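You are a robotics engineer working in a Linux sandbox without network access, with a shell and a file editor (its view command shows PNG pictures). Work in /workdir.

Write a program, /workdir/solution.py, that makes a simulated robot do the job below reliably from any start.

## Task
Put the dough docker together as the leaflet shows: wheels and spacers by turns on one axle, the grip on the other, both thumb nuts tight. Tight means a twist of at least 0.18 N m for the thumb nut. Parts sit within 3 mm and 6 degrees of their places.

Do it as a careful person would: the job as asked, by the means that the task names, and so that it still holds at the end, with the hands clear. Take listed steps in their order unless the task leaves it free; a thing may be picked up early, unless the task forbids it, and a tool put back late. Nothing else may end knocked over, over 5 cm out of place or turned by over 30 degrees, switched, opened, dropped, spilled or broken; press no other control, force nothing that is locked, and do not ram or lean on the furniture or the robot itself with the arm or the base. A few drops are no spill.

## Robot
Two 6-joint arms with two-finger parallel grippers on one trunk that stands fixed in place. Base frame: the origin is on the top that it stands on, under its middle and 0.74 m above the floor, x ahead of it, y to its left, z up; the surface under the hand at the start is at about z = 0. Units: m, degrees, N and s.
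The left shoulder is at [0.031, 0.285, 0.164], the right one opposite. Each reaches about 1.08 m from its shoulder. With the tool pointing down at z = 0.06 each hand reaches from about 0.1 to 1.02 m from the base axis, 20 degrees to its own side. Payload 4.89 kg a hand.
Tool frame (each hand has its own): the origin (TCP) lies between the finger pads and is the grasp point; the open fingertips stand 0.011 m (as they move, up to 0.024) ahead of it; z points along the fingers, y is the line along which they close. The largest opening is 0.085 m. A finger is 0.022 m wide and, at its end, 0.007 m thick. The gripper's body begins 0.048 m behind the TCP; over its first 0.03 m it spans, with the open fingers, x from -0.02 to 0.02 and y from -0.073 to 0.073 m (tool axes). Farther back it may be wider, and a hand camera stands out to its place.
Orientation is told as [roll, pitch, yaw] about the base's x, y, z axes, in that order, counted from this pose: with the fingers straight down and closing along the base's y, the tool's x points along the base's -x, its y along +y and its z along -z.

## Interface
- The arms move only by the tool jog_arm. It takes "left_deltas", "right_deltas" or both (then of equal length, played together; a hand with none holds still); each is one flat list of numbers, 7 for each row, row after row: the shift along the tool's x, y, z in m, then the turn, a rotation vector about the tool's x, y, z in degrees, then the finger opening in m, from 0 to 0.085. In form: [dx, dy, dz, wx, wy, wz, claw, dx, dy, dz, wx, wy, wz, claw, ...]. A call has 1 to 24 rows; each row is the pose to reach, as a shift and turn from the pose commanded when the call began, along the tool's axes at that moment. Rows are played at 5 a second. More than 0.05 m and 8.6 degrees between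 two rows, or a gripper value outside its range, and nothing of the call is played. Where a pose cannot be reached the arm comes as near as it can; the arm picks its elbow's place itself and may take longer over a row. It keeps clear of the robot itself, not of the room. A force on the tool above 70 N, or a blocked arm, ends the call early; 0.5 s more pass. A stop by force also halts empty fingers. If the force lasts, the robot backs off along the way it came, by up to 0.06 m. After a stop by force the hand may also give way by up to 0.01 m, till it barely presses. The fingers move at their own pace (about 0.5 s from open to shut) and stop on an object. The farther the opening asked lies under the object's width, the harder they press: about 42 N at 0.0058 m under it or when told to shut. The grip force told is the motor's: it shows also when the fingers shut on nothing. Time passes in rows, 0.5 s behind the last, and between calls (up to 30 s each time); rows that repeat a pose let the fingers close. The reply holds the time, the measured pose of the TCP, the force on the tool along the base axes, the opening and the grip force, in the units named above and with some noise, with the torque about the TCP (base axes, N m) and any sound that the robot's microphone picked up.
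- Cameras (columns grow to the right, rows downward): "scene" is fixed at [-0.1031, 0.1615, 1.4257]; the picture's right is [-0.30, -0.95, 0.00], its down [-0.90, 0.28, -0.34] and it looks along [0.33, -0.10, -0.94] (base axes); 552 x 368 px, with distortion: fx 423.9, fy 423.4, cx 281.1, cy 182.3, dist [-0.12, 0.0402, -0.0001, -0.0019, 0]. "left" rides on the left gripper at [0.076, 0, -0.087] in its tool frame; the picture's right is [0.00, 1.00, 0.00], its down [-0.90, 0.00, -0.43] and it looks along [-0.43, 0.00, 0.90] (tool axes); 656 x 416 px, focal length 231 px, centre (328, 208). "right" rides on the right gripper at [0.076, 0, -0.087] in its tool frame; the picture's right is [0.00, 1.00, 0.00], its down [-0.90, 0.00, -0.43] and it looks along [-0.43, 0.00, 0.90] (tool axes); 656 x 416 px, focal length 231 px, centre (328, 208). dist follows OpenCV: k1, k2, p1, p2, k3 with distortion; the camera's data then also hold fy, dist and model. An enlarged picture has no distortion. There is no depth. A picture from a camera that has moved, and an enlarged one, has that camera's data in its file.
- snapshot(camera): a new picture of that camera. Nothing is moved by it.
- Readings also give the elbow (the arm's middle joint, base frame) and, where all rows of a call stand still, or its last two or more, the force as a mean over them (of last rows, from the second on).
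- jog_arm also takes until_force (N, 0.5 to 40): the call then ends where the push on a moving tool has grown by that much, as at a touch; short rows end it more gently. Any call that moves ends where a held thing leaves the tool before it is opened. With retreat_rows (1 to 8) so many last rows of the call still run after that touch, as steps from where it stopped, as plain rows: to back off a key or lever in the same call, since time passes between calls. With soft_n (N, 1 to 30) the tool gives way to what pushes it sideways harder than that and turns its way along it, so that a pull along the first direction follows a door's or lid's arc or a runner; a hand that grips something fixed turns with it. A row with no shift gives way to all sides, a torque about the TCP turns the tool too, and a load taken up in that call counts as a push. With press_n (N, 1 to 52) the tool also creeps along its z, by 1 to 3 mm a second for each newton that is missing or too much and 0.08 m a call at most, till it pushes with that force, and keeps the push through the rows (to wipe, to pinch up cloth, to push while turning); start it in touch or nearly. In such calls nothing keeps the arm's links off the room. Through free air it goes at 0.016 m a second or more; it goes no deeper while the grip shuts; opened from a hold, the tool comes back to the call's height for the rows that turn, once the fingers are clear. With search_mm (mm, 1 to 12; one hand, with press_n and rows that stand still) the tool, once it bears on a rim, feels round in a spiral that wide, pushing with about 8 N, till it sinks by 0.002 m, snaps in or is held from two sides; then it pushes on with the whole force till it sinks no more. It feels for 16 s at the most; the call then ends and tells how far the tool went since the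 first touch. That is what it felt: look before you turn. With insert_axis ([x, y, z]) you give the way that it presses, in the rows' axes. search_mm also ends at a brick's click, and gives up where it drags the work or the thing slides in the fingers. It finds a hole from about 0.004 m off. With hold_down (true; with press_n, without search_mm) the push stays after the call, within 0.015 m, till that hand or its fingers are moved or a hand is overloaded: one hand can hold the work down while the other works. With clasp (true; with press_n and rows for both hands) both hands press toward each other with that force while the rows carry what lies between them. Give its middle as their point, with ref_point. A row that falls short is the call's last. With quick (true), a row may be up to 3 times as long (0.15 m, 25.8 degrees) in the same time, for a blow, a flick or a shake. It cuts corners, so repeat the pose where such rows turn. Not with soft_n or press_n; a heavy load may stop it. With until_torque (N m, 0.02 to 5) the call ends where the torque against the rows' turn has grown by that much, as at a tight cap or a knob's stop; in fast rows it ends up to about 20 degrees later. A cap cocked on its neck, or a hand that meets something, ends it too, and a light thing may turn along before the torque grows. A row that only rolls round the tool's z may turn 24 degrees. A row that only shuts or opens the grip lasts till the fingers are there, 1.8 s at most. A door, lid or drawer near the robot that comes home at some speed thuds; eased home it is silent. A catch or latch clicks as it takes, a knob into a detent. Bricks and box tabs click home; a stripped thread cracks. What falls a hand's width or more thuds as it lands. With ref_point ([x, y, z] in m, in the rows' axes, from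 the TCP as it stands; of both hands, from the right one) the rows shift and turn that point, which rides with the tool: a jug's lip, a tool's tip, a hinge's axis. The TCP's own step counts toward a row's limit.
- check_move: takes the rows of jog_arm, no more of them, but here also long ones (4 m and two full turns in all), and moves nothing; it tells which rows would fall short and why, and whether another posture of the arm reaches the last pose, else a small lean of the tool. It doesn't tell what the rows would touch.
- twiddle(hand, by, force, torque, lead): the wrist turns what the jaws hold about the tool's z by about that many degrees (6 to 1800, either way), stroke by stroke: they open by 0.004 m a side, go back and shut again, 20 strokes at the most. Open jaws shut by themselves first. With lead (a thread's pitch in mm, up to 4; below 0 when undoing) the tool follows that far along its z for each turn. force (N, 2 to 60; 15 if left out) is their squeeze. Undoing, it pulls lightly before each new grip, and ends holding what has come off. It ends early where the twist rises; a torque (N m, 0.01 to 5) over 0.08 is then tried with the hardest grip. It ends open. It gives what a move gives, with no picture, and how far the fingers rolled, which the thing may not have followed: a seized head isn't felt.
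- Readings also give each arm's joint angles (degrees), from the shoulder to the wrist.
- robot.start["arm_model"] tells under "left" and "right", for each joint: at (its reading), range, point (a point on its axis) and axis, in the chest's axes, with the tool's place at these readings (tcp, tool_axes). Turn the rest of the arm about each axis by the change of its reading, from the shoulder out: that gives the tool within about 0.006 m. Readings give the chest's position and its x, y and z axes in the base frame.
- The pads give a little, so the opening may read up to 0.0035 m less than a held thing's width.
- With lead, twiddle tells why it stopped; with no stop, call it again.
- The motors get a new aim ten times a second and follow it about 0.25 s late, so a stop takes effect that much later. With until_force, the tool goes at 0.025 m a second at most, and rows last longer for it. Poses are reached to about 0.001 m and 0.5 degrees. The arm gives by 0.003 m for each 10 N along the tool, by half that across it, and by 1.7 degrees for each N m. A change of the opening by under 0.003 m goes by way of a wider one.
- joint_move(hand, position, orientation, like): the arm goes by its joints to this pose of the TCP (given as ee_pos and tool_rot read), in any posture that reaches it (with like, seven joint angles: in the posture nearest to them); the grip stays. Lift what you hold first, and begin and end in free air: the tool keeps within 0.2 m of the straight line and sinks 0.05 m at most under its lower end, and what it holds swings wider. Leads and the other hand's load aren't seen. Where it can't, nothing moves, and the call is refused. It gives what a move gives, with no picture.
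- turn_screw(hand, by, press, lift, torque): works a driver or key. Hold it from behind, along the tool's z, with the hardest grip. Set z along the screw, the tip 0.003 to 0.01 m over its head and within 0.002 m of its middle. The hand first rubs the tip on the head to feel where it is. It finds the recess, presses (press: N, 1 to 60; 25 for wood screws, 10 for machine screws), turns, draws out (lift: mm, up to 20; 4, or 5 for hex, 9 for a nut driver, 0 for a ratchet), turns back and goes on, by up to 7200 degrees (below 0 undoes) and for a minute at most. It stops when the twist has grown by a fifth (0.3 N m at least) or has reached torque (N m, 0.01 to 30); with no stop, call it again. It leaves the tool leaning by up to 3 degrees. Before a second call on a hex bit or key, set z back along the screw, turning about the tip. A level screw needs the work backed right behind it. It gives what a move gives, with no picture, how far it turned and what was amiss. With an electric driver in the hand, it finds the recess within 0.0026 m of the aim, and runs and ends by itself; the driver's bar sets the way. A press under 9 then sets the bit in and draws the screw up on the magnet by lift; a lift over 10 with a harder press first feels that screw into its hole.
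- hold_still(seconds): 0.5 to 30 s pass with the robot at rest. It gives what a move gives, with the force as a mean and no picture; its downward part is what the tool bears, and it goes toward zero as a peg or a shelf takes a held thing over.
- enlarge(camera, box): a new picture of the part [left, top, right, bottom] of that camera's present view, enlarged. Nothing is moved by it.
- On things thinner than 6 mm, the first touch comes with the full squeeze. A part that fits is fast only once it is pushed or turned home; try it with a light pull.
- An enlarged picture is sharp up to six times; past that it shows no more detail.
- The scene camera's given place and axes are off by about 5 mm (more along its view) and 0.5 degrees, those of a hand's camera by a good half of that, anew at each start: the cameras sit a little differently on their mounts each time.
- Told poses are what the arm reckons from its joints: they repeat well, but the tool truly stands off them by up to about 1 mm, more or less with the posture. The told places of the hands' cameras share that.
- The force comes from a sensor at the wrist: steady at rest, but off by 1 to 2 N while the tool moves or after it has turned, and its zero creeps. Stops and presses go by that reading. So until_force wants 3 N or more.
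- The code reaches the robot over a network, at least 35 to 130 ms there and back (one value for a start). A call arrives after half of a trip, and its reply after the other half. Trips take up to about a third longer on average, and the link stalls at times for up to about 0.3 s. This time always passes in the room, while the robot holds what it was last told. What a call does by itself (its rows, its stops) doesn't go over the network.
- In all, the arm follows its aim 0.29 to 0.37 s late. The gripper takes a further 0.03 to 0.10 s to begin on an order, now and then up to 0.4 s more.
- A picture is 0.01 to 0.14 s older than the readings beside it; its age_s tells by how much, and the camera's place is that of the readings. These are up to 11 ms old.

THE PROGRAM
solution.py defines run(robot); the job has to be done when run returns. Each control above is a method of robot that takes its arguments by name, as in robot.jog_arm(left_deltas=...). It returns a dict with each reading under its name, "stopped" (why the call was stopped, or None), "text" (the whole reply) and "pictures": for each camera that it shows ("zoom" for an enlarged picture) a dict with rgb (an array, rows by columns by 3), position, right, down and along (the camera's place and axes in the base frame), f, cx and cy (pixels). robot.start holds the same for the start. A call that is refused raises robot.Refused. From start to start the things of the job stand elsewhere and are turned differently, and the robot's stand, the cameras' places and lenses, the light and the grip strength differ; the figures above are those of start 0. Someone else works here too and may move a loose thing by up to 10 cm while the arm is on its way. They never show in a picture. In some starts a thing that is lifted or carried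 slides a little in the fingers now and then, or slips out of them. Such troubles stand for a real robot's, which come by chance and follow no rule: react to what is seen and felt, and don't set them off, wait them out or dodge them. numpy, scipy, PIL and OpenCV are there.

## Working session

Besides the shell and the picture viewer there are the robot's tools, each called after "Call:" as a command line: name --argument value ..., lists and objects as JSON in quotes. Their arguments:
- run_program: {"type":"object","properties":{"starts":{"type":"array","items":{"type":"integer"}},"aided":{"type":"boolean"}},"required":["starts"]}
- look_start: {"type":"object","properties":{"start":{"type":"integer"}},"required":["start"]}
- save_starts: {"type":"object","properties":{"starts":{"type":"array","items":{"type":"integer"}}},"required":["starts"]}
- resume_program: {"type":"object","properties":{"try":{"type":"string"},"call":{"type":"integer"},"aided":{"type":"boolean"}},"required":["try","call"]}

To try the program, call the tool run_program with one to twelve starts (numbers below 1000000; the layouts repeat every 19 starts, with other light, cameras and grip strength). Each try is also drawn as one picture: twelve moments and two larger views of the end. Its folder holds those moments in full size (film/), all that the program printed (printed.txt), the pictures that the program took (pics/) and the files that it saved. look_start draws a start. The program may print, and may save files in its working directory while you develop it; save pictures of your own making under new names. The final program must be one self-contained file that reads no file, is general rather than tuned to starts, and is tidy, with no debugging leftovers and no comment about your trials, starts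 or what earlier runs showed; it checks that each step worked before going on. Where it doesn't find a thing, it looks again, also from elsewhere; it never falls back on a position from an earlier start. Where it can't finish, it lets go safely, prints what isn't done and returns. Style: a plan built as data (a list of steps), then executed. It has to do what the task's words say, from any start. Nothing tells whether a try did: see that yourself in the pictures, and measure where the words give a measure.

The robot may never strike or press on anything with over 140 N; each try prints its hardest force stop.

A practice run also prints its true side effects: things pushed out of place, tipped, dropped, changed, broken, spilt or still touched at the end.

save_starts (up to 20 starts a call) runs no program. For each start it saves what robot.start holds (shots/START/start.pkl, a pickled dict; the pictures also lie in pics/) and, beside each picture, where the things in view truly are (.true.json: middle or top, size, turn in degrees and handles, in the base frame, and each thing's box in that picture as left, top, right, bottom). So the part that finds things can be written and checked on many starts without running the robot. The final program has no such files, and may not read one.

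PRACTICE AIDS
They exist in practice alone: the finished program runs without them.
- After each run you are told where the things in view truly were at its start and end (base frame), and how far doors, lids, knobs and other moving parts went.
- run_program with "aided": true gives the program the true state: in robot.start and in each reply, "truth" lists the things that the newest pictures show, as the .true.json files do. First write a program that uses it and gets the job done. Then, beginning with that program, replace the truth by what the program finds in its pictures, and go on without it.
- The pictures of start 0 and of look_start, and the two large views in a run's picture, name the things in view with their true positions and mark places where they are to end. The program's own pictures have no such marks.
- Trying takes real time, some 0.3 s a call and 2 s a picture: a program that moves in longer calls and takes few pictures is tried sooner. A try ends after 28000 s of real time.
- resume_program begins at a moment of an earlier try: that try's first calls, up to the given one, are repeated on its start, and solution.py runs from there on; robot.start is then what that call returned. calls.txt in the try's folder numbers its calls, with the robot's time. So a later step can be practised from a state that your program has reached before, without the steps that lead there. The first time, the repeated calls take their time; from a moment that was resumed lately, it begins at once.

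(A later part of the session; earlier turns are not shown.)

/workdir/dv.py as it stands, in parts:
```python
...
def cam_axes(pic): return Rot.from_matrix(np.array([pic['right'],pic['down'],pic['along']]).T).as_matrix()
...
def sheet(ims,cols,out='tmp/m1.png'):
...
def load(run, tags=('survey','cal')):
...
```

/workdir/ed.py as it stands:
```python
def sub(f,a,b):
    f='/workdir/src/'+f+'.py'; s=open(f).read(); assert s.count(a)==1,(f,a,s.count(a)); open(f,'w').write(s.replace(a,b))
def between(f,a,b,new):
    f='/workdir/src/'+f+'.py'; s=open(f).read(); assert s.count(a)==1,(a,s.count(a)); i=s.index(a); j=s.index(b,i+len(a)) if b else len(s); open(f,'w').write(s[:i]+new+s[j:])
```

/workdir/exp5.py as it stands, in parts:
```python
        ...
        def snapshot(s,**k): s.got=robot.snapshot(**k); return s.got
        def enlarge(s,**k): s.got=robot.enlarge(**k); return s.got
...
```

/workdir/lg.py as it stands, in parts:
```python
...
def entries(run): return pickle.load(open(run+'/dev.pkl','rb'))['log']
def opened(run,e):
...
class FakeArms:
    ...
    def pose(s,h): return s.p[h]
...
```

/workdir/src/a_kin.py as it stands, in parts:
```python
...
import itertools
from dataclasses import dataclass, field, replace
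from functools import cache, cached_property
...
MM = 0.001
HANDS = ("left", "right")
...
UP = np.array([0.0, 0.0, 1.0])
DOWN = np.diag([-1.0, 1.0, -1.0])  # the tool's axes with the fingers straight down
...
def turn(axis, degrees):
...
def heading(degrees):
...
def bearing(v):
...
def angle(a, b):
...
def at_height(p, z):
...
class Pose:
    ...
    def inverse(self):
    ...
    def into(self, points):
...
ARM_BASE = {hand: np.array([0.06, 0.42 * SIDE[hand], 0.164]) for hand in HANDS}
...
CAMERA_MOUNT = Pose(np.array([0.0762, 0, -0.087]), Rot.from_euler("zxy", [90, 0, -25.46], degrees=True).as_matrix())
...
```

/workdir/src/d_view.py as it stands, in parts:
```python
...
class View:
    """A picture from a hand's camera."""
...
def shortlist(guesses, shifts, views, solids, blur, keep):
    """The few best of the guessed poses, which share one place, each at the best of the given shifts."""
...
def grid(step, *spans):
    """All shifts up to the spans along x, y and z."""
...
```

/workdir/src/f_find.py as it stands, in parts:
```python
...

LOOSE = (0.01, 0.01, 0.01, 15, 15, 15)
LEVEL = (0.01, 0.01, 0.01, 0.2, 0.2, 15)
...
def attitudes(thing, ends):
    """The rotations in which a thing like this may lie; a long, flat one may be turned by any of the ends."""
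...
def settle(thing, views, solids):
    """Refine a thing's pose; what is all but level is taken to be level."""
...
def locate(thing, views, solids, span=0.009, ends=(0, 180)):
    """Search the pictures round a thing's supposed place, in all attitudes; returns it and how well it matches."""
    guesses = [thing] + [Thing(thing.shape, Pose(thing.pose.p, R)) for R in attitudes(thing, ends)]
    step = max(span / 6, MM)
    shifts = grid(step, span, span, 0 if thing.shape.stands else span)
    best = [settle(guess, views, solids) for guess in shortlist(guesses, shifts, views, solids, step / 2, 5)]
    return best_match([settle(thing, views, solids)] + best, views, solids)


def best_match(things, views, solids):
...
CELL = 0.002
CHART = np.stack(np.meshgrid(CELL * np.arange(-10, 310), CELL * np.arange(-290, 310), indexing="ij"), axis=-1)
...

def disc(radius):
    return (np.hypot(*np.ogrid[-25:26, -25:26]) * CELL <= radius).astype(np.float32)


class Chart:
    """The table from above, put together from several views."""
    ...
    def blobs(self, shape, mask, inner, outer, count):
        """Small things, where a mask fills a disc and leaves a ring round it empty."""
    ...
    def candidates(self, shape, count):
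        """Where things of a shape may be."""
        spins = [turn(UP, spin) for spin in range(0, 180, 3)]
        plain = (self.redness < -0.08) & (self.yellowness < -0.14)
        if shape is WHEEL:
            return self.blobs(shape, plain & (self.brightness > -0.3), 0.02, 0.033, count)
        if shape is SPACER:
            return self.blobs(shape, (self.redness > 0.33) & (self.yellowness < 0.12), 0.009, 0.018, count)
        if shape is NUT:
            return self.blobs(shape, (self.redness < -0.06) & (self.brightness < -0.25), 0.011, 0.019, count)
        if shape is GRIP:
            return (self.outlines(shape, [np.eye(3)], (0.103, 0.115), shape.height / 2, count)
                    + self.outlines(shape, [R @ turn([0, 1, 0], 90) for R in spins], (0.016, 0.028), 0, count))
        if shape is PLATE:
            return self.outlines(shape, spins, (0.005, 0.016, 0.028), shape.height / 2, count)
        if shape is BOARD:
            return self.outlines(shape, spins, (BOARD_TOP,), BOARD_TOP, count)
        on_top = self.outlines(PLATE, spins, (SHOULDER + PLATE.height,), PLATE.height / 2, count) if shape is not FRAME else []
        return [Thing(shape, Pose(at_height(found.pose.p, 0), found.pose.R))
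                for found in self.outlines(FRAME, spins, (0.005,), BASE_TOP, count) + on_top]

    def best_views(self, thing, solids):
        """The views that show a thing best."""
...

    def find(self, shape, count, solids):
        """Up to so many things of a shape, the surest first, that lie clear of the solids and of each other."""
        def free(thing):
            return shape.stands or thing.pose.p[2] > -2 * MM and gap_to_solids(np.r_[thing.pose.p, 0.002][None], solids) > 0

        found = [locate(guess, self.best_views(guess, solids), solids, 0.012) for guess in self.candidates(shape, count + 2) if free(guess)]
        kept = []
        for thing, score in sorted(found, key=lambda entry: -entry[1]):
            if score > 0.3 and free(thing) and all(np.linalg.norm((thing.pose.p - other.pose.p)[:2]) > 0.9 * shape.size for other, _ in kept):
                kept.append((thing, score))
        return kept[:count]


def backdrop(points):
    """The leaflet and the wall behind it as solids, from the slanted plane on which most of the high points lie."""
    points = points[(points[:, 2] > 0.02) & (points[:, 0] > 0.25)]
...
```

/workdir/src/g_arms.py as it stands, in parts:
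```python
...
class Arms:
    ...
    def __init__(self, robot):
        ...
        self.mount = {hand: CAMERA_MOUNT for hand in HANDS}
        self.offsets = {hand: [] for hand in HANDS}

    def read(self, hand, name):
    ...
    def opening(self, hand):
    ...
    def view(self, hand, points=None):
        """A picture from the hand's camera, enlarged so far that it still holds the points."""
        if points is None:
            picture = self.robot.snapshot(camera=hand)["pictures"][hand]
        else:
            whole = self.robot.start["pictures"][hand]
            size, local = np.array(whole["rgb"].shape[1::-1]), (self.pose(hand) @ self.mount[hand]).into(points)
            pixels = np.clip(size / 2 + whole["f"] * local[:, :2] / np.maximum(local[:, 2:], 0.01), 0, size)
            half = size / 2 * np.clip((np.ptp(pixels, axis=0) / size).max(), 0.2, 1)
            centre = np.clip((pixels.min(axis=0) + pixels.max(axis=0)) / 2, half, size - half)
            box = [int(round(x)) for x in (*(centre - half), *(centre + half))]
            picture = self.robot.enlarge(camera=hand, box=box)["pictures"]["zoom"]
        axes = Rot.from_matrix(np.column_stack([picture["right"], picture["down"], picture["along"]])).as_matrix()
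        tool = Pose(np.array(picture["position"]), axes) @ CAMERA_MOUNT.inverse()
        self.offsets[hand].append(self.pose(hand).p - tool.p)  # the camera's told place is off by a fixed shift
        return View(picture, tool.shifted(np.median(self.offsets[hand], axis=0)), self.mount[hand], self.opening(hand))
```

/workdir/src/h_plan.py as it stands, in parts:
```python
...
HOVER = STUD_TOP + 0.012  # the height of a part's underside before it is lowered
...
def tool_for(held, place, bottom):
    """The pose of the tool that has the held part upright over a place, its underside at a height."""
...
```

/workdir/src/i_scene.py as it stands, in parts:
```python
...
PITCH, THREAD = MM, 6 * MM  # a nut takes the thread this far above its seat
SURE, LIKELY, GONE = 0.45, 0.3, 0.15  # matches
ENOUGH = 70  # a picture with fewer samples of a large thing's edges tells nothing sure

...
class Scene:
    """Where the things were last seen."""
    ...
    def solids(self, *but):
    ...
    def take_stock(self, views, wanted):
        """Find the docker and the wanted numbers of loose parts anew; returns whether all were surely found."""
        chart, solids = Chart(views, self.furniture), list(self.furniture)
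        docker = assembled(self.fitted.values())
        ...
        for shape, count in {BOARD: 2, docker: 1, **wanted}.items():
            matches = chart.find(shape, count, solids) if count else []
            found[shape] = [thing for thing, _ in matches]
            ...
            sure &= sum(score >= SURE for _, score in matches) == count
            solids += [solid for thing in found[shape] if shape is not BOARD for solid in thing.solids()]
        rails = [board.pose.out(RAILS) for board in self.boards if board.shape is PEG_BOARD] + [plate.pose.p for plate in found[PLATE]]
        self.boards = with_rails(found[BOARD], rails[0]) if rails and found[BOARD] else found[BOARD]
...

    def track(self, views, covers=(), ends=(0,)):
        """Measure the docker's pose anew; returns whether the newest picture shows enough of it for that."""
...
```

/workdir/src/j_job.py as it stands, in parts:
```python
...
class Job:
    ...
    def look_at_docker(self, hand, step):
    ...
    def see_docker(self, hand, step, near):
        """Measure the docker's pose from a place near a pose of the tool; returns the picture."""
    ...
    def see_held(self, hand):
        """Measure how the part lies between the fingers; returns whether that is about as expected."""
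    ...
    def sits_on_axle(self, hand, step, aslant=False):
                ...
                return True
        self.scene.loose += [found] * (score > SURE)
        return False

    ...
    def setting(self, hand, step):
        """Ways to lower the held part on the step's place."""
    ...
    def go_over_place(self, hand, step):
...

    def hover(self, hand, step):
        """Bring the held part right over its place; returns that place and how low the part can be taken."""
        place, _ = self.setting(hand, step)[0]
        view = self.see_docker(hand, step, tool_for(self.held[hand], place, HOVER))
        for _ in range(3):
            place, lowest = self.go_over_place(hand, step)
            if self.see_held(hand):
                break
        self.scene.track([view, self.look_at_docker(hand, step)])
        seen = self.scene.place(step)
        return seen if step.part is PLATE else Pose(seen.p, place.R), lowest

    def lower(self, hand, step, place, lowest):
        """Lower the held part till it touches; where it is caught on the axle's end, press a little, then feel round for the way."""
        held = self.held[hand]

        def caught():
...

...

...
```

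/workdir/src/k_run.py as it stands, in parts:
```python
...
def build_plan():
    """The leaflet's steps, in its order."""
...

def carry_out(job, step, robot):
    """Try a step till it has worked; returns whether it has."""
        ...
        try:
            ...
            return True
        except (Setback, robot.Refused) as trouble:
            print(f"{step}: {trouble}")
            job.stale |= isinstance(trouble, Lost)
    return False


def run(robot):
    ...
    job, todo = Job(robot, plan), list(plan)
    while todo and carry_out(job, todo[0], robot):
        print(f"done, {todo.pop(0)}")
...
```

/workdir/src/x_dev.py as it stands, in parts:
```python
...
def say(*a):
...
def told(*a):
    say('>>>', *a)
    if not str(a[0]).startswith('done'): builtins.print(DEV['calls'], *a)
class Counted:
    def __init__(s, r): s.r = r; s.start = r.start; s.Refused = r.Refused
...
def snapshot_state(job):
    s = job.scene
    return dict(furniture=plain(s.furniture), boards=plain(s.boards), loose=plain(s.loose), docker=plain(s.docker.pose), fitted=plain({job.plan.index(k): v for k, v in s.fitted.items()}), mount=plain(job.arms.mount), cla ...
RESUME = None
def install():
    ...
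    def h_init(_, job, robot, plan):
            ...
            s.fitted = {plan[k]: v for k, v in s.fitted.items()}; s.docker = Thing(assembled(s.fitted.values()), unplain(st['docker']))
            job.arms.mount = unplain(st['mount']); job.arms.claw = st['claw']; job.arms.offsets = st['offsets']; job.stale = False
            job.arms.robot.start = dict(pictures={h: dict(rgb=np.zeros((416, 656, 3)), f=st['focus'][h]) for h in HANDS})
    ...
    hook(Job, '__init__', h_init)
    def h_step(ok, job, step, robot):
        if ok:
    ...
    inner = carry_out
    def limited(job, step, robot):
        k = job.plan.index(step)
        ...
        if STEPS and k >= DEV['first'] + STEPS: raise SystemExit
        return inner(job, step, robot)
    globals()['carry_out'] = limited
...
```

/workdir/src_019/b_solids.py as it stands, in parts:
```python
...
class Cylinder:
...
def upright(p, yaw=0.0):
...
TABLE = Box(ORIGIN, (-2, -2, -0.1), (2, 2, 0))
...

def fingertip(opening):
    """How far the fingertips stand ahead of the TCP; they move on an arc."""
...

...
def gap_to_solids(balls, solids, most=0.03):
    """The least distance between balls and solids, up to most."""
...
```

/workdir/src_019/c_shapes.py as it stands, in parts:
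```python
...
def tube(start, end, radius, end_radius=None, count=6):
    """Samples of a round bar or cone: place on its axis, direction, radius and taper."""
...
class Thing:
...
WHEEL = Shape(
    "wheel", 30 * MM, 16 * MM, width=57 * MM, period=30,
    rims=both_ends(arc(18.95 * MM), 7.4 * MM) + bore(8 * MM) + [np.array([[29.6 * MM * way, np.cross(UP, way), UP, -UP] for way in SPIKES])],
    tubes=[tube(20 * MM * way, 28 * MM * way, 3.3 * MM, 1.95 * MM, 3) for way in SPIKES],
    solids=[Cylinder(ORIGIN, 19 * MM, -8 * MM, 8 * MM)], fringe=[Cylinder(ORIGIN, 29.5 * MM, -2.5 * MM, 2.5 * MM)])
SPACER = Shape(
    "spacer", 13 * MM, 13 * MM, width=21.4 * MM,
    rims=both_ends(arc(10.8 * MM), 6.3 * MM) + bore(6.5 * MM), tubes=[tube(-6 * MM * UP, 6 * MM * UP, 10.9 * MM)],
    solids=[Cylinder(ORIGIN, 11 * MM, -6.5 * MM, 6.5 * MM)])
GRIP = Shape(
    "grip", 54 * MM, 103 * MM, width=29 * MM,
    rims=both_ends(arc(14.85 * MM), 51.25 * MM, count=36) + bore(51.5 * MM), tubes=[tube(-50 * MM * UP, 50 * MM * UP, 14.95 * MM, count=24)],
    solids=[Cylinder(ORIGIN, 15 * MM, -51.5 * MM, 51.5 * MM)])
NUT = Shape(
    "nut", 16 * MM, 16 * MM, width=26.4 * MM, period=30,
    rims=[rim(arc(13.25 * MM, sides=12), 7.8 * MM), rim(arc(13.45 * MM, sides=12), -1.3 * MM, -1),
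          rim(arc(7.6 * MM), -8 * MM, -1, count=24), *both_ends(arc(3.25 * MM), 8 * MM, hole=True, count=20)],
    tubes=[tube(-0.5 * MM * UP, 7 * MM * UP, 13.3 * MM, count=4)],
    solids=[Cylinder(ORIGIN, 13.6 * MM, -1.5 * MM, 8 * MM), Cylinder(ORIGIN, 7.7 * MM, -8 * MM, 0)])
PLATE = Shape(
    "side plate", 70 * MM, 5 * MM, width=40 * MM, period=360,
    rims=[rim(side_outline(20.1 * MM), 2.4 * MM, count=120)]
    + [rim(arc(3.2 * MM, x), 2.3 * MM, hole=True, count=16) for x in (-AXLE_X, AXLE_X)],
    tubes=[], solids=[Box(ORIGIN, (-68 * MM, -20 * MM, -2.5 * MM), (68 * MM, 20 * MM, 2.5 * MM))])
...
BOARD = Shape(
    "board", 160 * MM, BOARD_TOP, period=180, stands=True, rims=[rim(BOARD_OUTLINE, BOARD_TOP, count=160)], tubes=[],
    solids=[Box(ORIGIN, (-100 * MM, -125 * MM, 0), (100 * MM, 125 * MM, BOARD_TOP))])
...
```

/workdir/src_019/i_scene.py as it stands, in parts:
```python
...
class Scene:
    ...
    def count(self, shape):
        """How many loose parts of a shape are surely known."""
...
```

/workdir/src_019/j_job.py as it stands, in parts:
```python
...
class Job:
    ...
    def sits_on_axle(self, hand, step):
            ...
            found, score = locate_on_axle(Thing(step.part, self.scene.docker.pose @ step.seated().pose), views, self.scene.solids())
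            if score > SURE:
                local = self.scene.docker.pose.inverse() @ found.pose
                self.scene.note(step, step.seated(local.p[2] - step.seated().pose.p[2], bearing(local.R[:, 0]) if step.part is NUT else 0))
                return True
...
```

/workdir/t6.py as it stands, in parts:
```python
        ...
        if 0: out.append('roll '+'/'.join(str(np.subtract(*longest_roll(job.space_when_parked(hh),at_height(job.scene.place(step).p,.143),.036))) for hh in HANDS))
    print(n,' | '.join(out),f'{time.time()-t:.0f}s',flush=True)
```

```bash
cd /workdir && cat > t24.py <<'P'
from dv import *
for f in sorted(glob.glob('shots/*/start.pkl'),key=lambda f:int(f.split('/')[1])):
    s=pickle.load(open(f,'rb')); row=f.split('/')[1]
    for h in HANDS:
        p=s['pictures'][h]; T=Pose(np.array(s[h+'_ee_pos']),Rot.from_euler('xyz',s[h+'_tool_rot'],degrees=True).as_matrix()@DOWN)
        M=T.inverse()@Pose(np.array(p['position']),cam_axes(p))
        row+=f" | {(M.p-CAMERA_MOUNT.p)*1000} {Rot.from_matrix(M.R@CAMERA_MOUNT.R.T).as_rotvec(degrees=True)} f{p['f']}"
    print(row)
print([k for k in s if k!='arm_model']); print({k:v for k,v in p.items() if k!='rgb'}); t=s['text']; print(t[:1500])
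P
python3 t24.py; cat $(ls runs/022_start122/pics/*.json | tail -1)
```

```text
0 | [ 0.2 -2.1  1.1] [ 0.02 -0.01 -0.02] f231.3 | [ 0.6  -0.17 -1.  ] [0.06 0.03 0.08] f231.3
1 | [-1.4  1.   1.2] [0.04 0.1  0.08] f231.3 | [-0.1 -0.3 -0.5] [0.02 0.09 0.08] f231.3
2 | [-1.   -0.75  1.1 ] [-0.03 -0.03 -0.1 ] f231.3 | [ 0.15 -0.25 -0.33] [ 0.04  0.04 -0.08] f231.3
3 | [-0.8  -1.78  1.1 ] [-0.02 -0.12 -0.05] f231.3 | [ 0.55 -0.45 -0.23] [-0.07 -0.12 -0.03] f231.3
4 | [ 0.4 -1.2  1.3] [-0.03 -0.06  0.02] f231.3 | [ 0.45  0.09 -0.47] [ 0.01 -0.08  0.01] f231.3
5 | [ 0.8  -1.57  1.4 ] [-0.03 -0.   -0.  ] f231.3 | [ 0.7  0.2 -0.6] [-0.03 -0.04  0.02] f231.3
6 | [-1.15 -1.15  1.07] [ 0.03 -0.05 -0.09] f231.3 | [ 0.2 -0.4 -0.4] [ 0.04 -0.02 -0.09] f231.3
7 | [-1.   -0.45  0.8 ] [ 0.01 -0.07 -0.09] f231.3 | [ 0.2 -0.5 -0.1] [-0.05 -0.08 -0.09] f231.3
8 | [-1.6  0.1  1.2] [-0.04 -0.02 -0.1 ] f231.3 | [-0.1  -0.42 -0.6 ] [-0.09  0.   -0.03] f231.3
9 | [1.2 1.6 1.5] [-0.03 -0.06  0.05] f231.3 | [-0.2   0.47 -0.5 ] [-0.06 -0.07  0.05] f231.3
10 | [0.65 1.37 1.13] [-0.03 -0.07 -0.09] f231.3 | [-0.3  0.4 -0.6] [-0.04 -0.07 -0.1 ] f231.3
11 | [0.25 1.62 1.27] [ 0.04 -0.16 -0.02] f231.3 | [-0.4  0.  -0.7] [ 0.04 -0.14  0.01] f231.3
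12 | [-1.3 -0.5  1.3] [-0.03  0.06 -0.02] f231.3 | [ 0.15 -0.33 -0.37] [-0.04  0.06  0.02] f231.3
13 | [-1.8  -0.24  1.44] [-0.05  0.06 -0.09] f231.3 | [ 1.6 -0.4 -0.1] [-0.01  0.01 -0.07] f231.3
14 | [ 1.3 -1.1  1.2] [-0.05 -0.03 -0.02] f231.3 | [ 0.5  0.3 -0.6] [0.03 0.07 0.02] f231.3
15 | [ 0.1 -1.5  1.1] [ 0.03 -0.02 -0.09] f231.3 | [ 0.5  -0.15 -0.3 ] [ 0.06 -0.1  -0.07] f231.3
16 | [0.1 1.4 1.1] [ 0.04  0.   -0.02] f231.3 | [-0.4 -0.1 -0.4] [0.04 0.02 0.  ] f231.3
17 | [-0.3  1.6  1.3] [ 0.02 -0.09  0.12] f231.3 | [-0.4 -0.1 -0.7] [-0.01 -0.06  0.13] f231.3
18 | [-1.6 -0.5  1.4] [-0.01  0.11  0.02] f231.3 | [ 0.15 -0.57 -0.73] [-0.05  0.14  0.06] f231.3
95 | [ 2.1 -0.7  1.6] [ 0.03 -0.06  0.  ] f231.3 | [ 0.3  0.4 -0.9] [ 0.02 -0.   -0.03] f231.3
99 | [1.5  0.31 1.3 ] [-0.06 -0.1  -0.  ] f231.3 | [ 0.2  0.3 -0.5] [-0.06 -0.08 -0.02] f231.3
103 | [-1.15 -0.78  0.93] [-0.08 -0.    0.02] f231.3 | [ 0.3  -0.43 -0.4 ] [-0.06 -0.    0.  ] f231.3
104 | [-1.85 -0.51  1.13] [ 0.04 -0.05 -0.05] f231.3 | [ 0.3 -0.6 -0.8] [ 0.03 -0.08 -0.01] f231.3
113 | [ 1.3 -0.8  0.9] [-0.03  0.02  0.05] f231.3 | [ 0.3  0.3 -0. ] [-0.01  0.04  0.05] f231.3
116 | [ 0.95 -0.6   0.93] [ 0.11 -0.2   0.03] f231.3 | [ 0.25  0.2  -0.13] [ 0.04 -0.15 -0.02] f231.3
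122 | [ 1.5 -0.1  1.2] [-0.08  0.04 -0.08] f231.3 | [-0.85  0.13  1.77] [-0.06  0.03 -0.08] f231.3
132 | [1.6 0.3 1. ] [ 0.02 -0.03 -0.05] f231.3 | [ 0.15  0.1  -0.73] [ 0.03 -0.   -0.03] f231.3
['stopped', 'text', 'clock', 'left_ee_pos', 'left_tool_rot', 'left_ft_force', 'left_ft_torque', 'left_opening', 'left_grasp_force', 'left_joint angles', 'left_elbow', 'right_ee_pos', 'right_tool_rot', 'right_ft_force', 'right_ft_torque', 'right_opening', 'right_grasp_force', 'right_joint angles', 'right_elbow', 'chest position', 'chest axes', 'pictures']
{'position': array([ 0.48, -0.06,  0.37]), 'right': array([-0.,  1., -0.]), 'down': array([0.9 , 0.  , 0.43]), 'along': array([ 0.43, -0.  , -0.9 ]), 'f': 231.3, 'cx': 328.0, 'cy': 208.0, 'age_s': 0.084}
clock: 0.0
left_ee_pos: [0.5507, 0.4893, 0.3583]
left_tool_rot: [0.0, 0.0, 0.0]
left_ft_force: [0.0, 0.0, 0.0]
left_ft_torque: [0.0, 0.0, 0.0]
left_opening: 0.0851
left_grasp_force: 0.1
left_joint angles: [-23.7, -2.0, 0.0, 90.3, 88.3, 90.0, -23.7]
left_elbow: [0.049, 0.4079, 0.5891]
right_ee_pos: [0.558, -0.0579, 0.2784]
right_tool_rot: [0.0, -0.1, 0.0]
right_ft_force: [0.0, 0.0, 0.0]
right_ft_torque: [0.0, 0.0, 0.0]
right_opening: 0.0851
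right_grasp_force: 0.1
right_joint angles: [23.4, 15.3, 0.0, 82.5, 97.9, 90.0, 23.4]
right_elbow: [0.1601, -0.369, 0.574]
chest position: [0.0001, 0.0, 0.1641]
chest axes: [[1.0, 0.0, 0.0], [0.0, 1.0, 0.0], [0.0, 0.0, 1.0]]
{"position": [0.2952, 0.0258, 0.2524], "right": [0.8652, -0.5015, -0.0033], "down": [-0.316, -0.5504, 0.7728], "along": [-0.3893, -0.6676, -0.6347], "f": 368.3, "cx": 133.7, "cy": 331.2, "age_s": 0.054}
```

```bash
cd /workdir && python3 - <<'P'
from ed import *
between('g_arms','''        if points is None:
            picture = self.robot.snapshot''',None,'''        if points is None:
            reply = self.robot.snapshot(camera=hand)
        else:
            whole = self.robot.start["pictures"][hand]
            size, local = np.array(whole["rgb"].shape[1::-1]), (self.pose(hand) @ self.mount[hand]).into(points)
            pixels = np.clip(size / 2 + whole["f"] * local[:, :2] / np.maximum(local[:, 2:], 0.01), 0, size)
            half = size / 2 * np.clip((np.ptp(pixels, axis=0) / size).max(), 0.2, 1)
            centre = np.clip((pixels.min(axis=0) + pixels.max(axis=0)) / 2, half, size - half)
            reply = self.robot.enlarge(camera=hand, box=[int(round(x)) for x in (*(centre - half), *(centre + half))])
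        self.readings = {**self.readings, **reply}
        picture = reply["pictures"][hand if points is None else "zoom"]
        axes = Rot.from_matrix(np.column_stack([picture["right"], picture["down"], picture["along"]])).as_matrix()
        return View(picture, Pose(self.pose(hand).p, axes @ CAMERA_MOUNT.R.T), self.mount[hand], self.opening(hand))
''')
sub('g_arms','''        self.offsets = {hand: [] for hand in HANDS}
''','')
sub('x_dev',", offsets={h: list(v) for h, v in job.arms.offsets.items()}","")
sub('x_dev'," job.arms.offsets = st['offsets'];","")
sub('j_job','''        self.scene.loose += [found] * (score > SURE)
''','''        if score > SURE:
            self.scene.loose.append(found)
''')
between('j_job','''    def hover(self, hand, step):''','''    def lower(self''','''    def hover(self, hand, step):
        """Bring the held part right over its place; returns that place and how low the part can be taken."""
        for _ in range(2):  # where the close picture does not bear the frame's pose out, that is measured once more
            place, _ = self.setting(hand, step)[0]
            view = self.see_docker(hand, step, tool_for(self.held[hand], place, HOVER))
            for _ in range(3):
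                place, lowest = self.go_over_place(hand, step)
                if self.see_held(hand):
                    break
            with suppress(Lost):
                self.scene.track([view, self.look_at_docker(hand, step)])
                break
        seen = self.scene.place(step)
        return seen if step.part is PLATE else Pose(seen.p, place.R), lowest

''')
sub('a_kin','from dataclasses import','from contextlib import suppress\nfrom dataclasses import')
P
cat > t25.py <<'P'
from lg import *
run='runs/022_start132'
E=[e for e in entries(run) if e['kind']=='stock']
true=Thing(NUT,Pose(np.array([.2893,.0296,.0117]),turn(heading(193),65)))
print(bearing(true.axis)); ims=[]
for k in (0,1,4,5,7):
    o=opened(run,E[k]); sc=Scene(o['furniture'][3:]); ch=Chart(o['views'],sc.furniture); solids=sc.furniture
    c=Thing(NUT,upright([.288,.028,.013])); V=ch.best_views(c,solids)
    G=[Thing(NUT,Pose(c.pose.p,R)) for R in attitudes(c,())]; t=time.time()
    S=shortlist(G,grid(.002,.012,.012,.012),V,solids,.001,200)
    print(k,len(G),[(i,round(angle(s.axis,true.axis)),round(np.linalg.norm(s.pose.p-true.pose.p)*1000)) for i,s in enumerate(S) if angle(s.axis,true.axis)<28],time.time()-t)
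    if k in (0,7):
        i,j=np.round((true.pose.p[:2]-CHART[0,0])/CELL).astype(int); w=np.s_[i-50:i+50,j-50:j+50]
        ims+=[cv2.resize(np.clip(128+a[w]*g,0,255).astype(np.uint8),None,fx=3,fy=3,interpolation=0) for a,g in ((ch.redness,400),(ch.yellowness,300),(ch.brightness,80),(1.*((ch.redness<-.06)&(ch.brightness<-.25)),120))]
        print('   at nut',ch.redness[i,j],ch.yellowness[i,j],ch.brightness[i,j])
sheet(ims,4)
P
python3 t25.py
```

```text
103.0
0 98 [(13, 25, 3), (21, 13, 2), (28, 19, 3), (34, 12, 3), (35, 18, 2)] 0.5998430252075195
   at nut -0.11013378 -0.255927 -1.0479684
1 98 [(17, 25, 5), (20, 13, 2), (31, 18, 2), (34, 12, 3), (37, 19, 3)] 0.795407772064209
4 98 [(9, 25, 5), (23, 13, 3), (28, 12, 3), (40, 19, 4), (41, 18, 2)] 0.7820208072662354
5 98 [(0, 25, 5), (10, 13, 3), (14, 12, 3), (22, 18, 2), (35, 19, 2)] 0.547980785369873
7 98 [(1, 25, 5), (8, 12, 3), (10, 13, 2), (20, 18, 2), (21, 19, 2)] 0.9131348133087158
   at nut -0.09455857 -0.25527483 -0.9517212
```

View /workdir/tmp/m1.png

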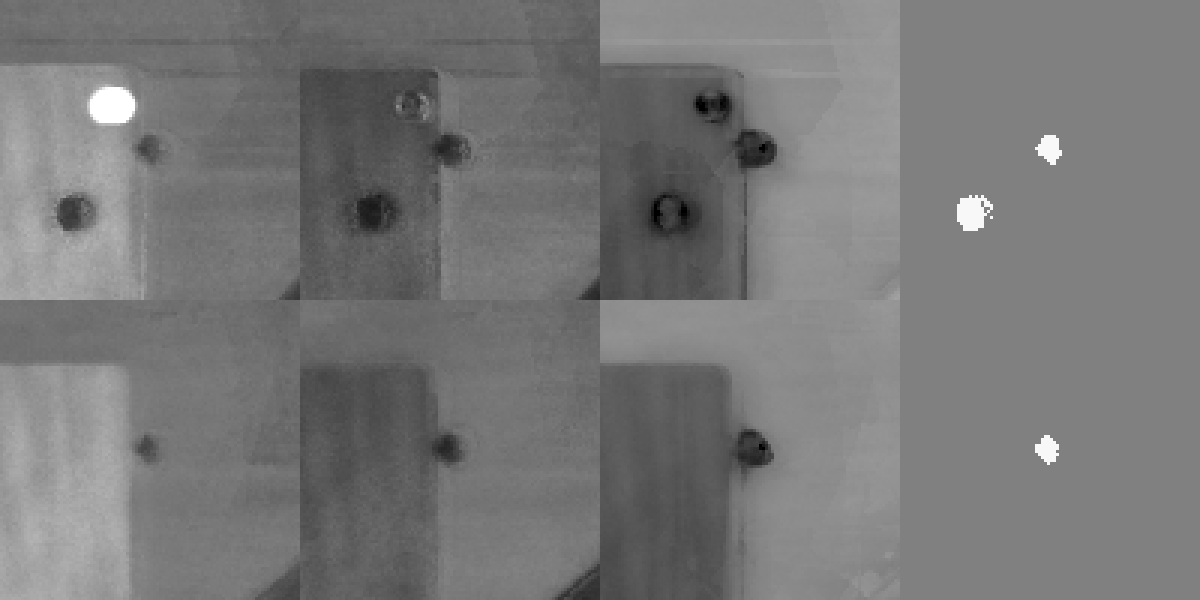

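```bash
cd /workdir && python3 - <<'P'
from ed import *
sub('c_shapes','tubes=[tube(-0.5 * MM * UP, 7 * MM * UP, 13.3 * MM, count=4)],','tubes=[tube(-0.5 * MM * UP, 7 * MM * UP, 13.3 * MM, count=4), tube(-7.5 * MM * UP, -2.5 * MM * UP, 7.6 * MM, count=4)],')
sub('f_find','''            return self.blobs(shape, (self.redness < -0.06) & (self.brightness < -0.25), 0.011, 0.019, count)''','''            dark = (self.redness < -0.06) & (self.brightness < -0.25) | (self.redness < 0.06) & (self.brightness < -0.55)
            return self.blobs(shape, dark, 0.011, 0.019, count)''')
sub('f_find','''    best = [settle(guess, views, solids) for guess in shortlist(guesses, shifts, views, solids, step / 2, 5)]
    return best_match([settle(thing, views, solids)] + best, views, solids)
''','''    guesses = [thing] + shortlist(guesses, shifts, views, solids, step / 2, len(guesses) // 4 + 5)
    found, score = best_match([settle(guess, views, solids) for guess in guesses[:6]], views, solids)
    if GONE < score < CLEAR:
        return best_match([found] + [settle(guess, views, solids) for guess in guesses[6:]], views, solids)
    return found, score
''')
sub('f_find','''LOOSE = (0.01''','''CLEAR, SURE, LIKELY, GONE = 0.65, 0.45, 0.3, 0.15  # matches
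LOOSE = (0.01''')
sub('i_scene','''SURE, LIKELY, GONE = 0.45, 0.3, 0.15  # matches
''','')
sub('f_find','if score > 0.3 and free(thing)','if score > LIKELY and free(thing)')
sub('b_solids','''def fingertip(opening):''','''ARM_FEET = [Cylinder(upright(at_height(base, 0)), 0.072, 0, 0.03) for base in ARM_BASE.values()]


def fingertip(opening):''')
sub('b_solids',''']


ARM_FEET''',''']
ARM_FEET''')
sub('i_scene','chart, solids = Chart(views, self.furniture), list(self.furniture)','chart, solids = Chart(views, self.furniture + ARM_FEET), list(self.furniture)')
P
cat > t26.py <<'P'
from lg import *
# replay logged surveys
for a in sys.argv[1:]:
    run,ks=a.split(':'); run=glob.glob('runs/'+run.replace('_','_start'))[0]
    E=[e for e in entries(run) if e['kind']=='stock']
    for k in eval('['+ks+']'):
        o=opened(run,E[k]); plan=build_plan(); sc=Scene(o['furniture'][3:]); sc.fitted=dict(zip(plan,o['fitted'])); need=[s.part for s in plan if s not in sc.fitted]
        scores=[]; f0=Chart.find
        def find(s,*a):
            r=f0(s,*a); scores.extend(r); return r
        Chart.find=find; t=time.time(); sure=sc.take_stock(o['views'],{s:need.count(s) for s in (GRIP,PLATE,WHEEL,SPACER,NUT)}); Chart.find=f0
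        out=[]
        for th,s in scores:
            d=min([np.linalg.norm(th.pose.p-u.pose.p) for u in o['things']])
            out.append(f"{th.shape.name[:2]}{s*100:.0f}"+(f"({th.pose.p*1000} t{angle(th.axis,UP):.0f})" if d>.002 else ''))
        print(a,k,len(o['views']),sure,*out,f'{time.time()-t:.0f}s',flush=True)
P
python3 t26.py 022_132:0,2,4,5,6,8,10,12 > tmp/a.txt 2>&1 & python3 t26.py 022_122:0,1 022_116:0,1,2 022_118:0 022_121:0 > tmp/b.txt 2>&1; wait; cat tmp/a.txt tmp/b.txt
```

```text
022_132:0,2,4,5,6,8,10,12 0 12 True bo71 bo69 fr62 gr56 si85 wh62 wh61 wh59 wh58 sp61 sp61 sp59 nu65 nu49([289.21  29.44  11.77] t66) 49s
022_132:0,2,4,5,6,8,10,12 2 12 True bo72 bo70 do48 gr61 si82 wh63 wh60 wh58 sp67 sp52 nu65 nu53([289.35  29.82  11.93] t65) 46s
022_132:0,2,4,5,6,8,10,12 4 12 True bo80 bo73 do56 nu52([289.36  29.74  11.55] t66) 21s
022_132:0,2,4,5,6,8,10,12 5 24 True bo76 bo73 do54 nu61([289.4   29.75  11.57] t66) 29s
022_132:0,2,4,5,6,8,10,12 6 12 True bo84 bo77 do52 nu54([289.28  29.4   11.7 ] t67) 28s
022_132:0,2,4,5,6,8,10,12 8 12 True bo77 bo77 do53 nu58([289.44  29.29  11.36] t67) 27s
022_132:0,2,4,5,6,8,10,12 10 12 True bo77 bo74 do53 nu52([289.11  29.76  11.03] t66) 31s
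022_132:0,2,4,5,6,8,10,12 12 12 True bo78 bo68 do56 nu48([289.27  29.22  11.52] t67) 31s
022_122:0,1 0 12 True bo85 bo85 fr69 gr70 si94 wh67 wh64 wh63 wh63 sp75 sp69 sp68 nu70 nu67 44s
022_122:0,1 1 12 True bo89 bo87 do56 gr66 si94 wh67 sp74 nu75 nu73 33s
022_116:0,1,2 0 12 True bo77 bo67 fr74 gr66 si84 wh64 wh61 wh60 wh60 sp75 sp74 sp59 nu77 nu54([ 402.27 -197.11    7.23] t74) 46s
022_116:0,1,2 1 12 False bo81 bo64 fr73 gr67 si85 wh63 wh61 wh60 wh60 sp81 sp75 sp62 nu75 53s
022_116:0,1,2 2 12 False bo80 bo72 do57 gr66 si81 wh56 nu72 50s
022_118:0 0 12 False bo86 bo77 fr63 gr73 si88 wh70 wh66 wh65 wh62 sp76 sp68 sp59 nu41([ 421.56 -151.3    18.39] t104) nu37([-31.58 484.4   26.32] t86) 54s
022_121:0 0 12 False bo90 bo70 fr63 gr62 si88 wh57 wh53 wh53 wh51 sp71 sp64 sp61 52s
```

```bash
cd /workdir && python3 - <<'P'
from ed import *
sub('f_find','''            dark = (self.redness < -0.06) & (self.brightness < -0.25) | (self.redness < 0.06) & (self.brightness < -0.55)
            return self.blobs(shape, dark, 0.011, 0.019, count)''','''            masks = (self.redness < -0.06) & (self.brightness < -0.25), (self.redness < 0.06) & (self.brightness < -0.55)
            return apart([blob for mask in masks for blob in self.blobs(shape, mask, 0.011, 0.019, count)], 0.006)''')
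between('f_find','''    def find(self, shape, count, solids):''','''def backdrop''','''    def find(self, shape, count, solids, ground):
        """Up to so many things of a shape with their matches, the surest first, that lie on the ground and clear of the solids."""
        def free(thing, solids, radius):
            return shape.stands or gap_to_solids(np.r_[thing.pose.p, radius][None], solids) > 0

        guesses = [guess for guess in self.candidates(shape, count + 2) if free(guess, solids, 2 * MM)]
        scores = dict(locate(guess, self.best_views(guess, solids), solids, 0.012) for guess in guesses)
        found = [thing for thing in sorted(scores, key=scores.get, reverse=True)
                 if scores[thing] > LIKELY and free(thing, solids, 2 * MM) and free(thing, ground, -2 * MM)]
        return [(thing, scores[thing]) for thing in apart(found, 0.9 * shape.size)[:count]]


''')
sub('f_find','''def disc(radius):''','''def apart(things, distance):
    """The things without those that lie near an earlier one, as seen from above."""
    kept = []
    for thing in things:
        if all(np.linalg.norm((thing.pose.p - other.pose.p)[:2]) > distance for other in kept):
            kept.append(thing)
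    return kept


def disc(radius):''')
sub('i_scene','chart, solids = Chart(views, self.furniture + ARM_FEET), list(self.furniture)','chart, solids, ground = Chart(views, self.furniture + ARM_FEET), list(self.furniture), [TABLE]')
sub('i_scene','chart.find(shape, count, solids) if count','chart.find(shape, count, solids, ground) if count')
sub('i_scene','''            solids += [solid for thing in found[shape] if shape is not BOARD for solid in thing.solids()]
''','''            (ground if shape is BOARD else solids).extend(solid for thing in found[shape] for solid in thing.solids())
''')
P
python3 t26.py 022_132:0,2,4,12 022_114:0 022_123:0 019_100:0 019_101:0 019_102:0 019_104:0 > tmp/a.txt 2>&1 & python3 t26.py 022_122:0 022_116:0,1,2 022_118:0 022_121:0 019_106:0 019_111:0 019_95:0  > tmp/b.txt 2>&1; wait; cat tmp/a.txt tmp/b.txt
```

```text
022_132:0,2,4,12 0 12 True bo71 bo69 fr62 gr56 si85 wh62 wh61 wh59 wh58 sp61 sp61 sp59 nu65 nu49([289.17  29.4   11.69] t66) 58s
022_132:0,2,4,12 2 12 True bo72 bo70 do48 gr61 si82 wh63 wh60 wh58 sp67 sp52 nu63 nu52([289.29  29.79  11.71] t63) 53s
022_132:0,2,4,12 4 12 True bo80 bo73 do56 nu52([289.36  29.74  11.55] t66) 27s
022_132:0,2,4,12 12 12 True bo78 bo68 do56 nu48([289.24  29.22  11.52] t67) 33s
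022_114:0 0 12 True bo90 bo60 fr57 gr50 si90 wh50 wh50 wh50 wh46 sp65 sp57 sp55 nu72 nu60 69s
022_123:0 0 12 True bo91 bo65 fr71 gr80 si92 wh63 wh60 wh57 wh56 sp77 sp74 sp67 nu71 nu65 70s
019_100:0 0 12 True bo76 bo68 fr64 gr68 si63 wh66 wh65 wh62 wh58 sp56 sp54 sp50 nu80 nu59 76s
019_101:0 0 12 True bo87 bo67 fr61 gr71 si94 wh65 wh62 wh61 wh58 sp72 sp71 sp68 nu81 nu71 58s
019_102:0 0 12 True bo90 bo70 fr76 gr64 si89 wh67 wh66 wh64 wh64 sp73 sp73 sp72 nu60 nu59 54s
019_104:0 0 12 True bo89 bo73 fr74 gr70 si83 wh68 wh68 wh65 wh61 sp75 sp67 sp64 nu71 nu71 48s
022_122:0 0 12 True bo85 bo85 fr69 gr70 si94 wh67 wh64 wh63 wh63 sp75 sp69 sp68 nu70 nu67 56s
022_116:0,1,2 0 12 True bo77 bo67 fr74 gr66 si84 wh64 wh61 wh60 wh60 sp75 sp74 sp59 nu77 nu63 51s
022_116:0,1,2 1 12 True bo81 bo64 fr73 gr67 si85 wh63 wh61 wh60 wh60 sp81 sp75 sp62 nu75 nu64 56s
022_116:0,1,2 2 12 True bo80 bo72 do57 gr66 si81 wh56 nu72 nu56 57s
022_118:0 0 12 True bo86 bo77 fr63 gr73 si88 wh70 wh66 wh65 wh62 sp76 sp68 sp59 nu76 nu59 60s
022_121:0 0 12 True bo90 bo70 fr63 gr62 si88 wh57 wh53 wh53 wh51 sp71 sp64 sp61 nu58 nu50 78s
019_106:0 0 12 True bo85 bo79 fr75 gr76 si93 wh70 wh69 wh68 wh67 sp75 sp71 sp61 nu82 nu74 52s
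019_111:0 0 12 False bo77 bo70 fr64 gr42 si87 wh56 wh52 wh51 wh51 sp80 sp71 sp67 nu73 nu68 61s
019_95:0 0 12 True bo87 bo66 fr74 gr47 si89 wh67 wh65 wh64 wh63 sp71 sp63 sp57 nu67 nu66 57s
```

```bash
cd /workdir && python3 - <<'P'
from ed import *
sub('k_run','''def carry_out(job, step, robot):''','''def carry_out(job, step):''')
sub('k_run','''        except (Setback, robot.Refused) as trouble:
            print(f"{step}: {trouble}")
            job.stale |= isinstance(trouble, Lost)
''','''        except Exception as trouble:  # after a refused call or a fault as well, the step is tried afresh
            print(f"{step}: {trouble}")
            job.stale |= type(trouble) is not Setback
''')
sub('k_run','carry_out(job, todo[0], robot)','carry_out(job, todo[0])')
sub('x_dev','def h_step(ok, job, step, robot):','def h_step(ok, job, step):')
sub('x_dev','def limited(job, step, robot):','def limited(job, step):')
sub('x_dev','return inner(job, step, robot)','return inner(job, step)')
sub('x_dev',"""    say('>>>', *a)
""","""    say('>>>', *a)
    if sys.exc_info()[0] and not issubclass(sys.exc_info()[0], Setback): builtins.print(traceback.format_exc())
""")
P
cat src/k_run.py | tail -32; ./mk.sh dev
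```

```text
    plan += [Step("slide_on", GRIP, "grip axle", BASE_TOP), Step("slide_on", PLATE, "axles", SHOULDER)]
    return plan + [Step("screw_on", NUT, axle, SHOULDER + PLATE.height) for axle in AXLES]


def carry_out(job, step):
    """Try a step till it has worked; returns whether it has."""
    job.taken, job.slack = None, 0.0
    for attempt in range(TRIES):
        try:
            if attempt:
                job.withdraw()
            if job.stale:
                job.survey(step)
            getattr(job, step.action)(step)
            return True
        except Exception as trouble:  # after a refused call or a fault as well, the step is tried afresh
            print(f"{step}: {trouble}")
            job.stale |= type(trouble) is not Setback
    return False


def run(robot):
    plan = build_plan()
    job, todo = Job(robot, plan), list(plan)
    while todo and carry_out(job, todo[0]):
        print(f"done, {todo.pop(0)}")
    try:
        job.finish()
    except (Setback, robot.Refused) as trouble:
        print(f"the hands could not be moved aside: {trouble}")
    for step in todo:
        print(f"NOT done, {step}")
2174 solution.py
```

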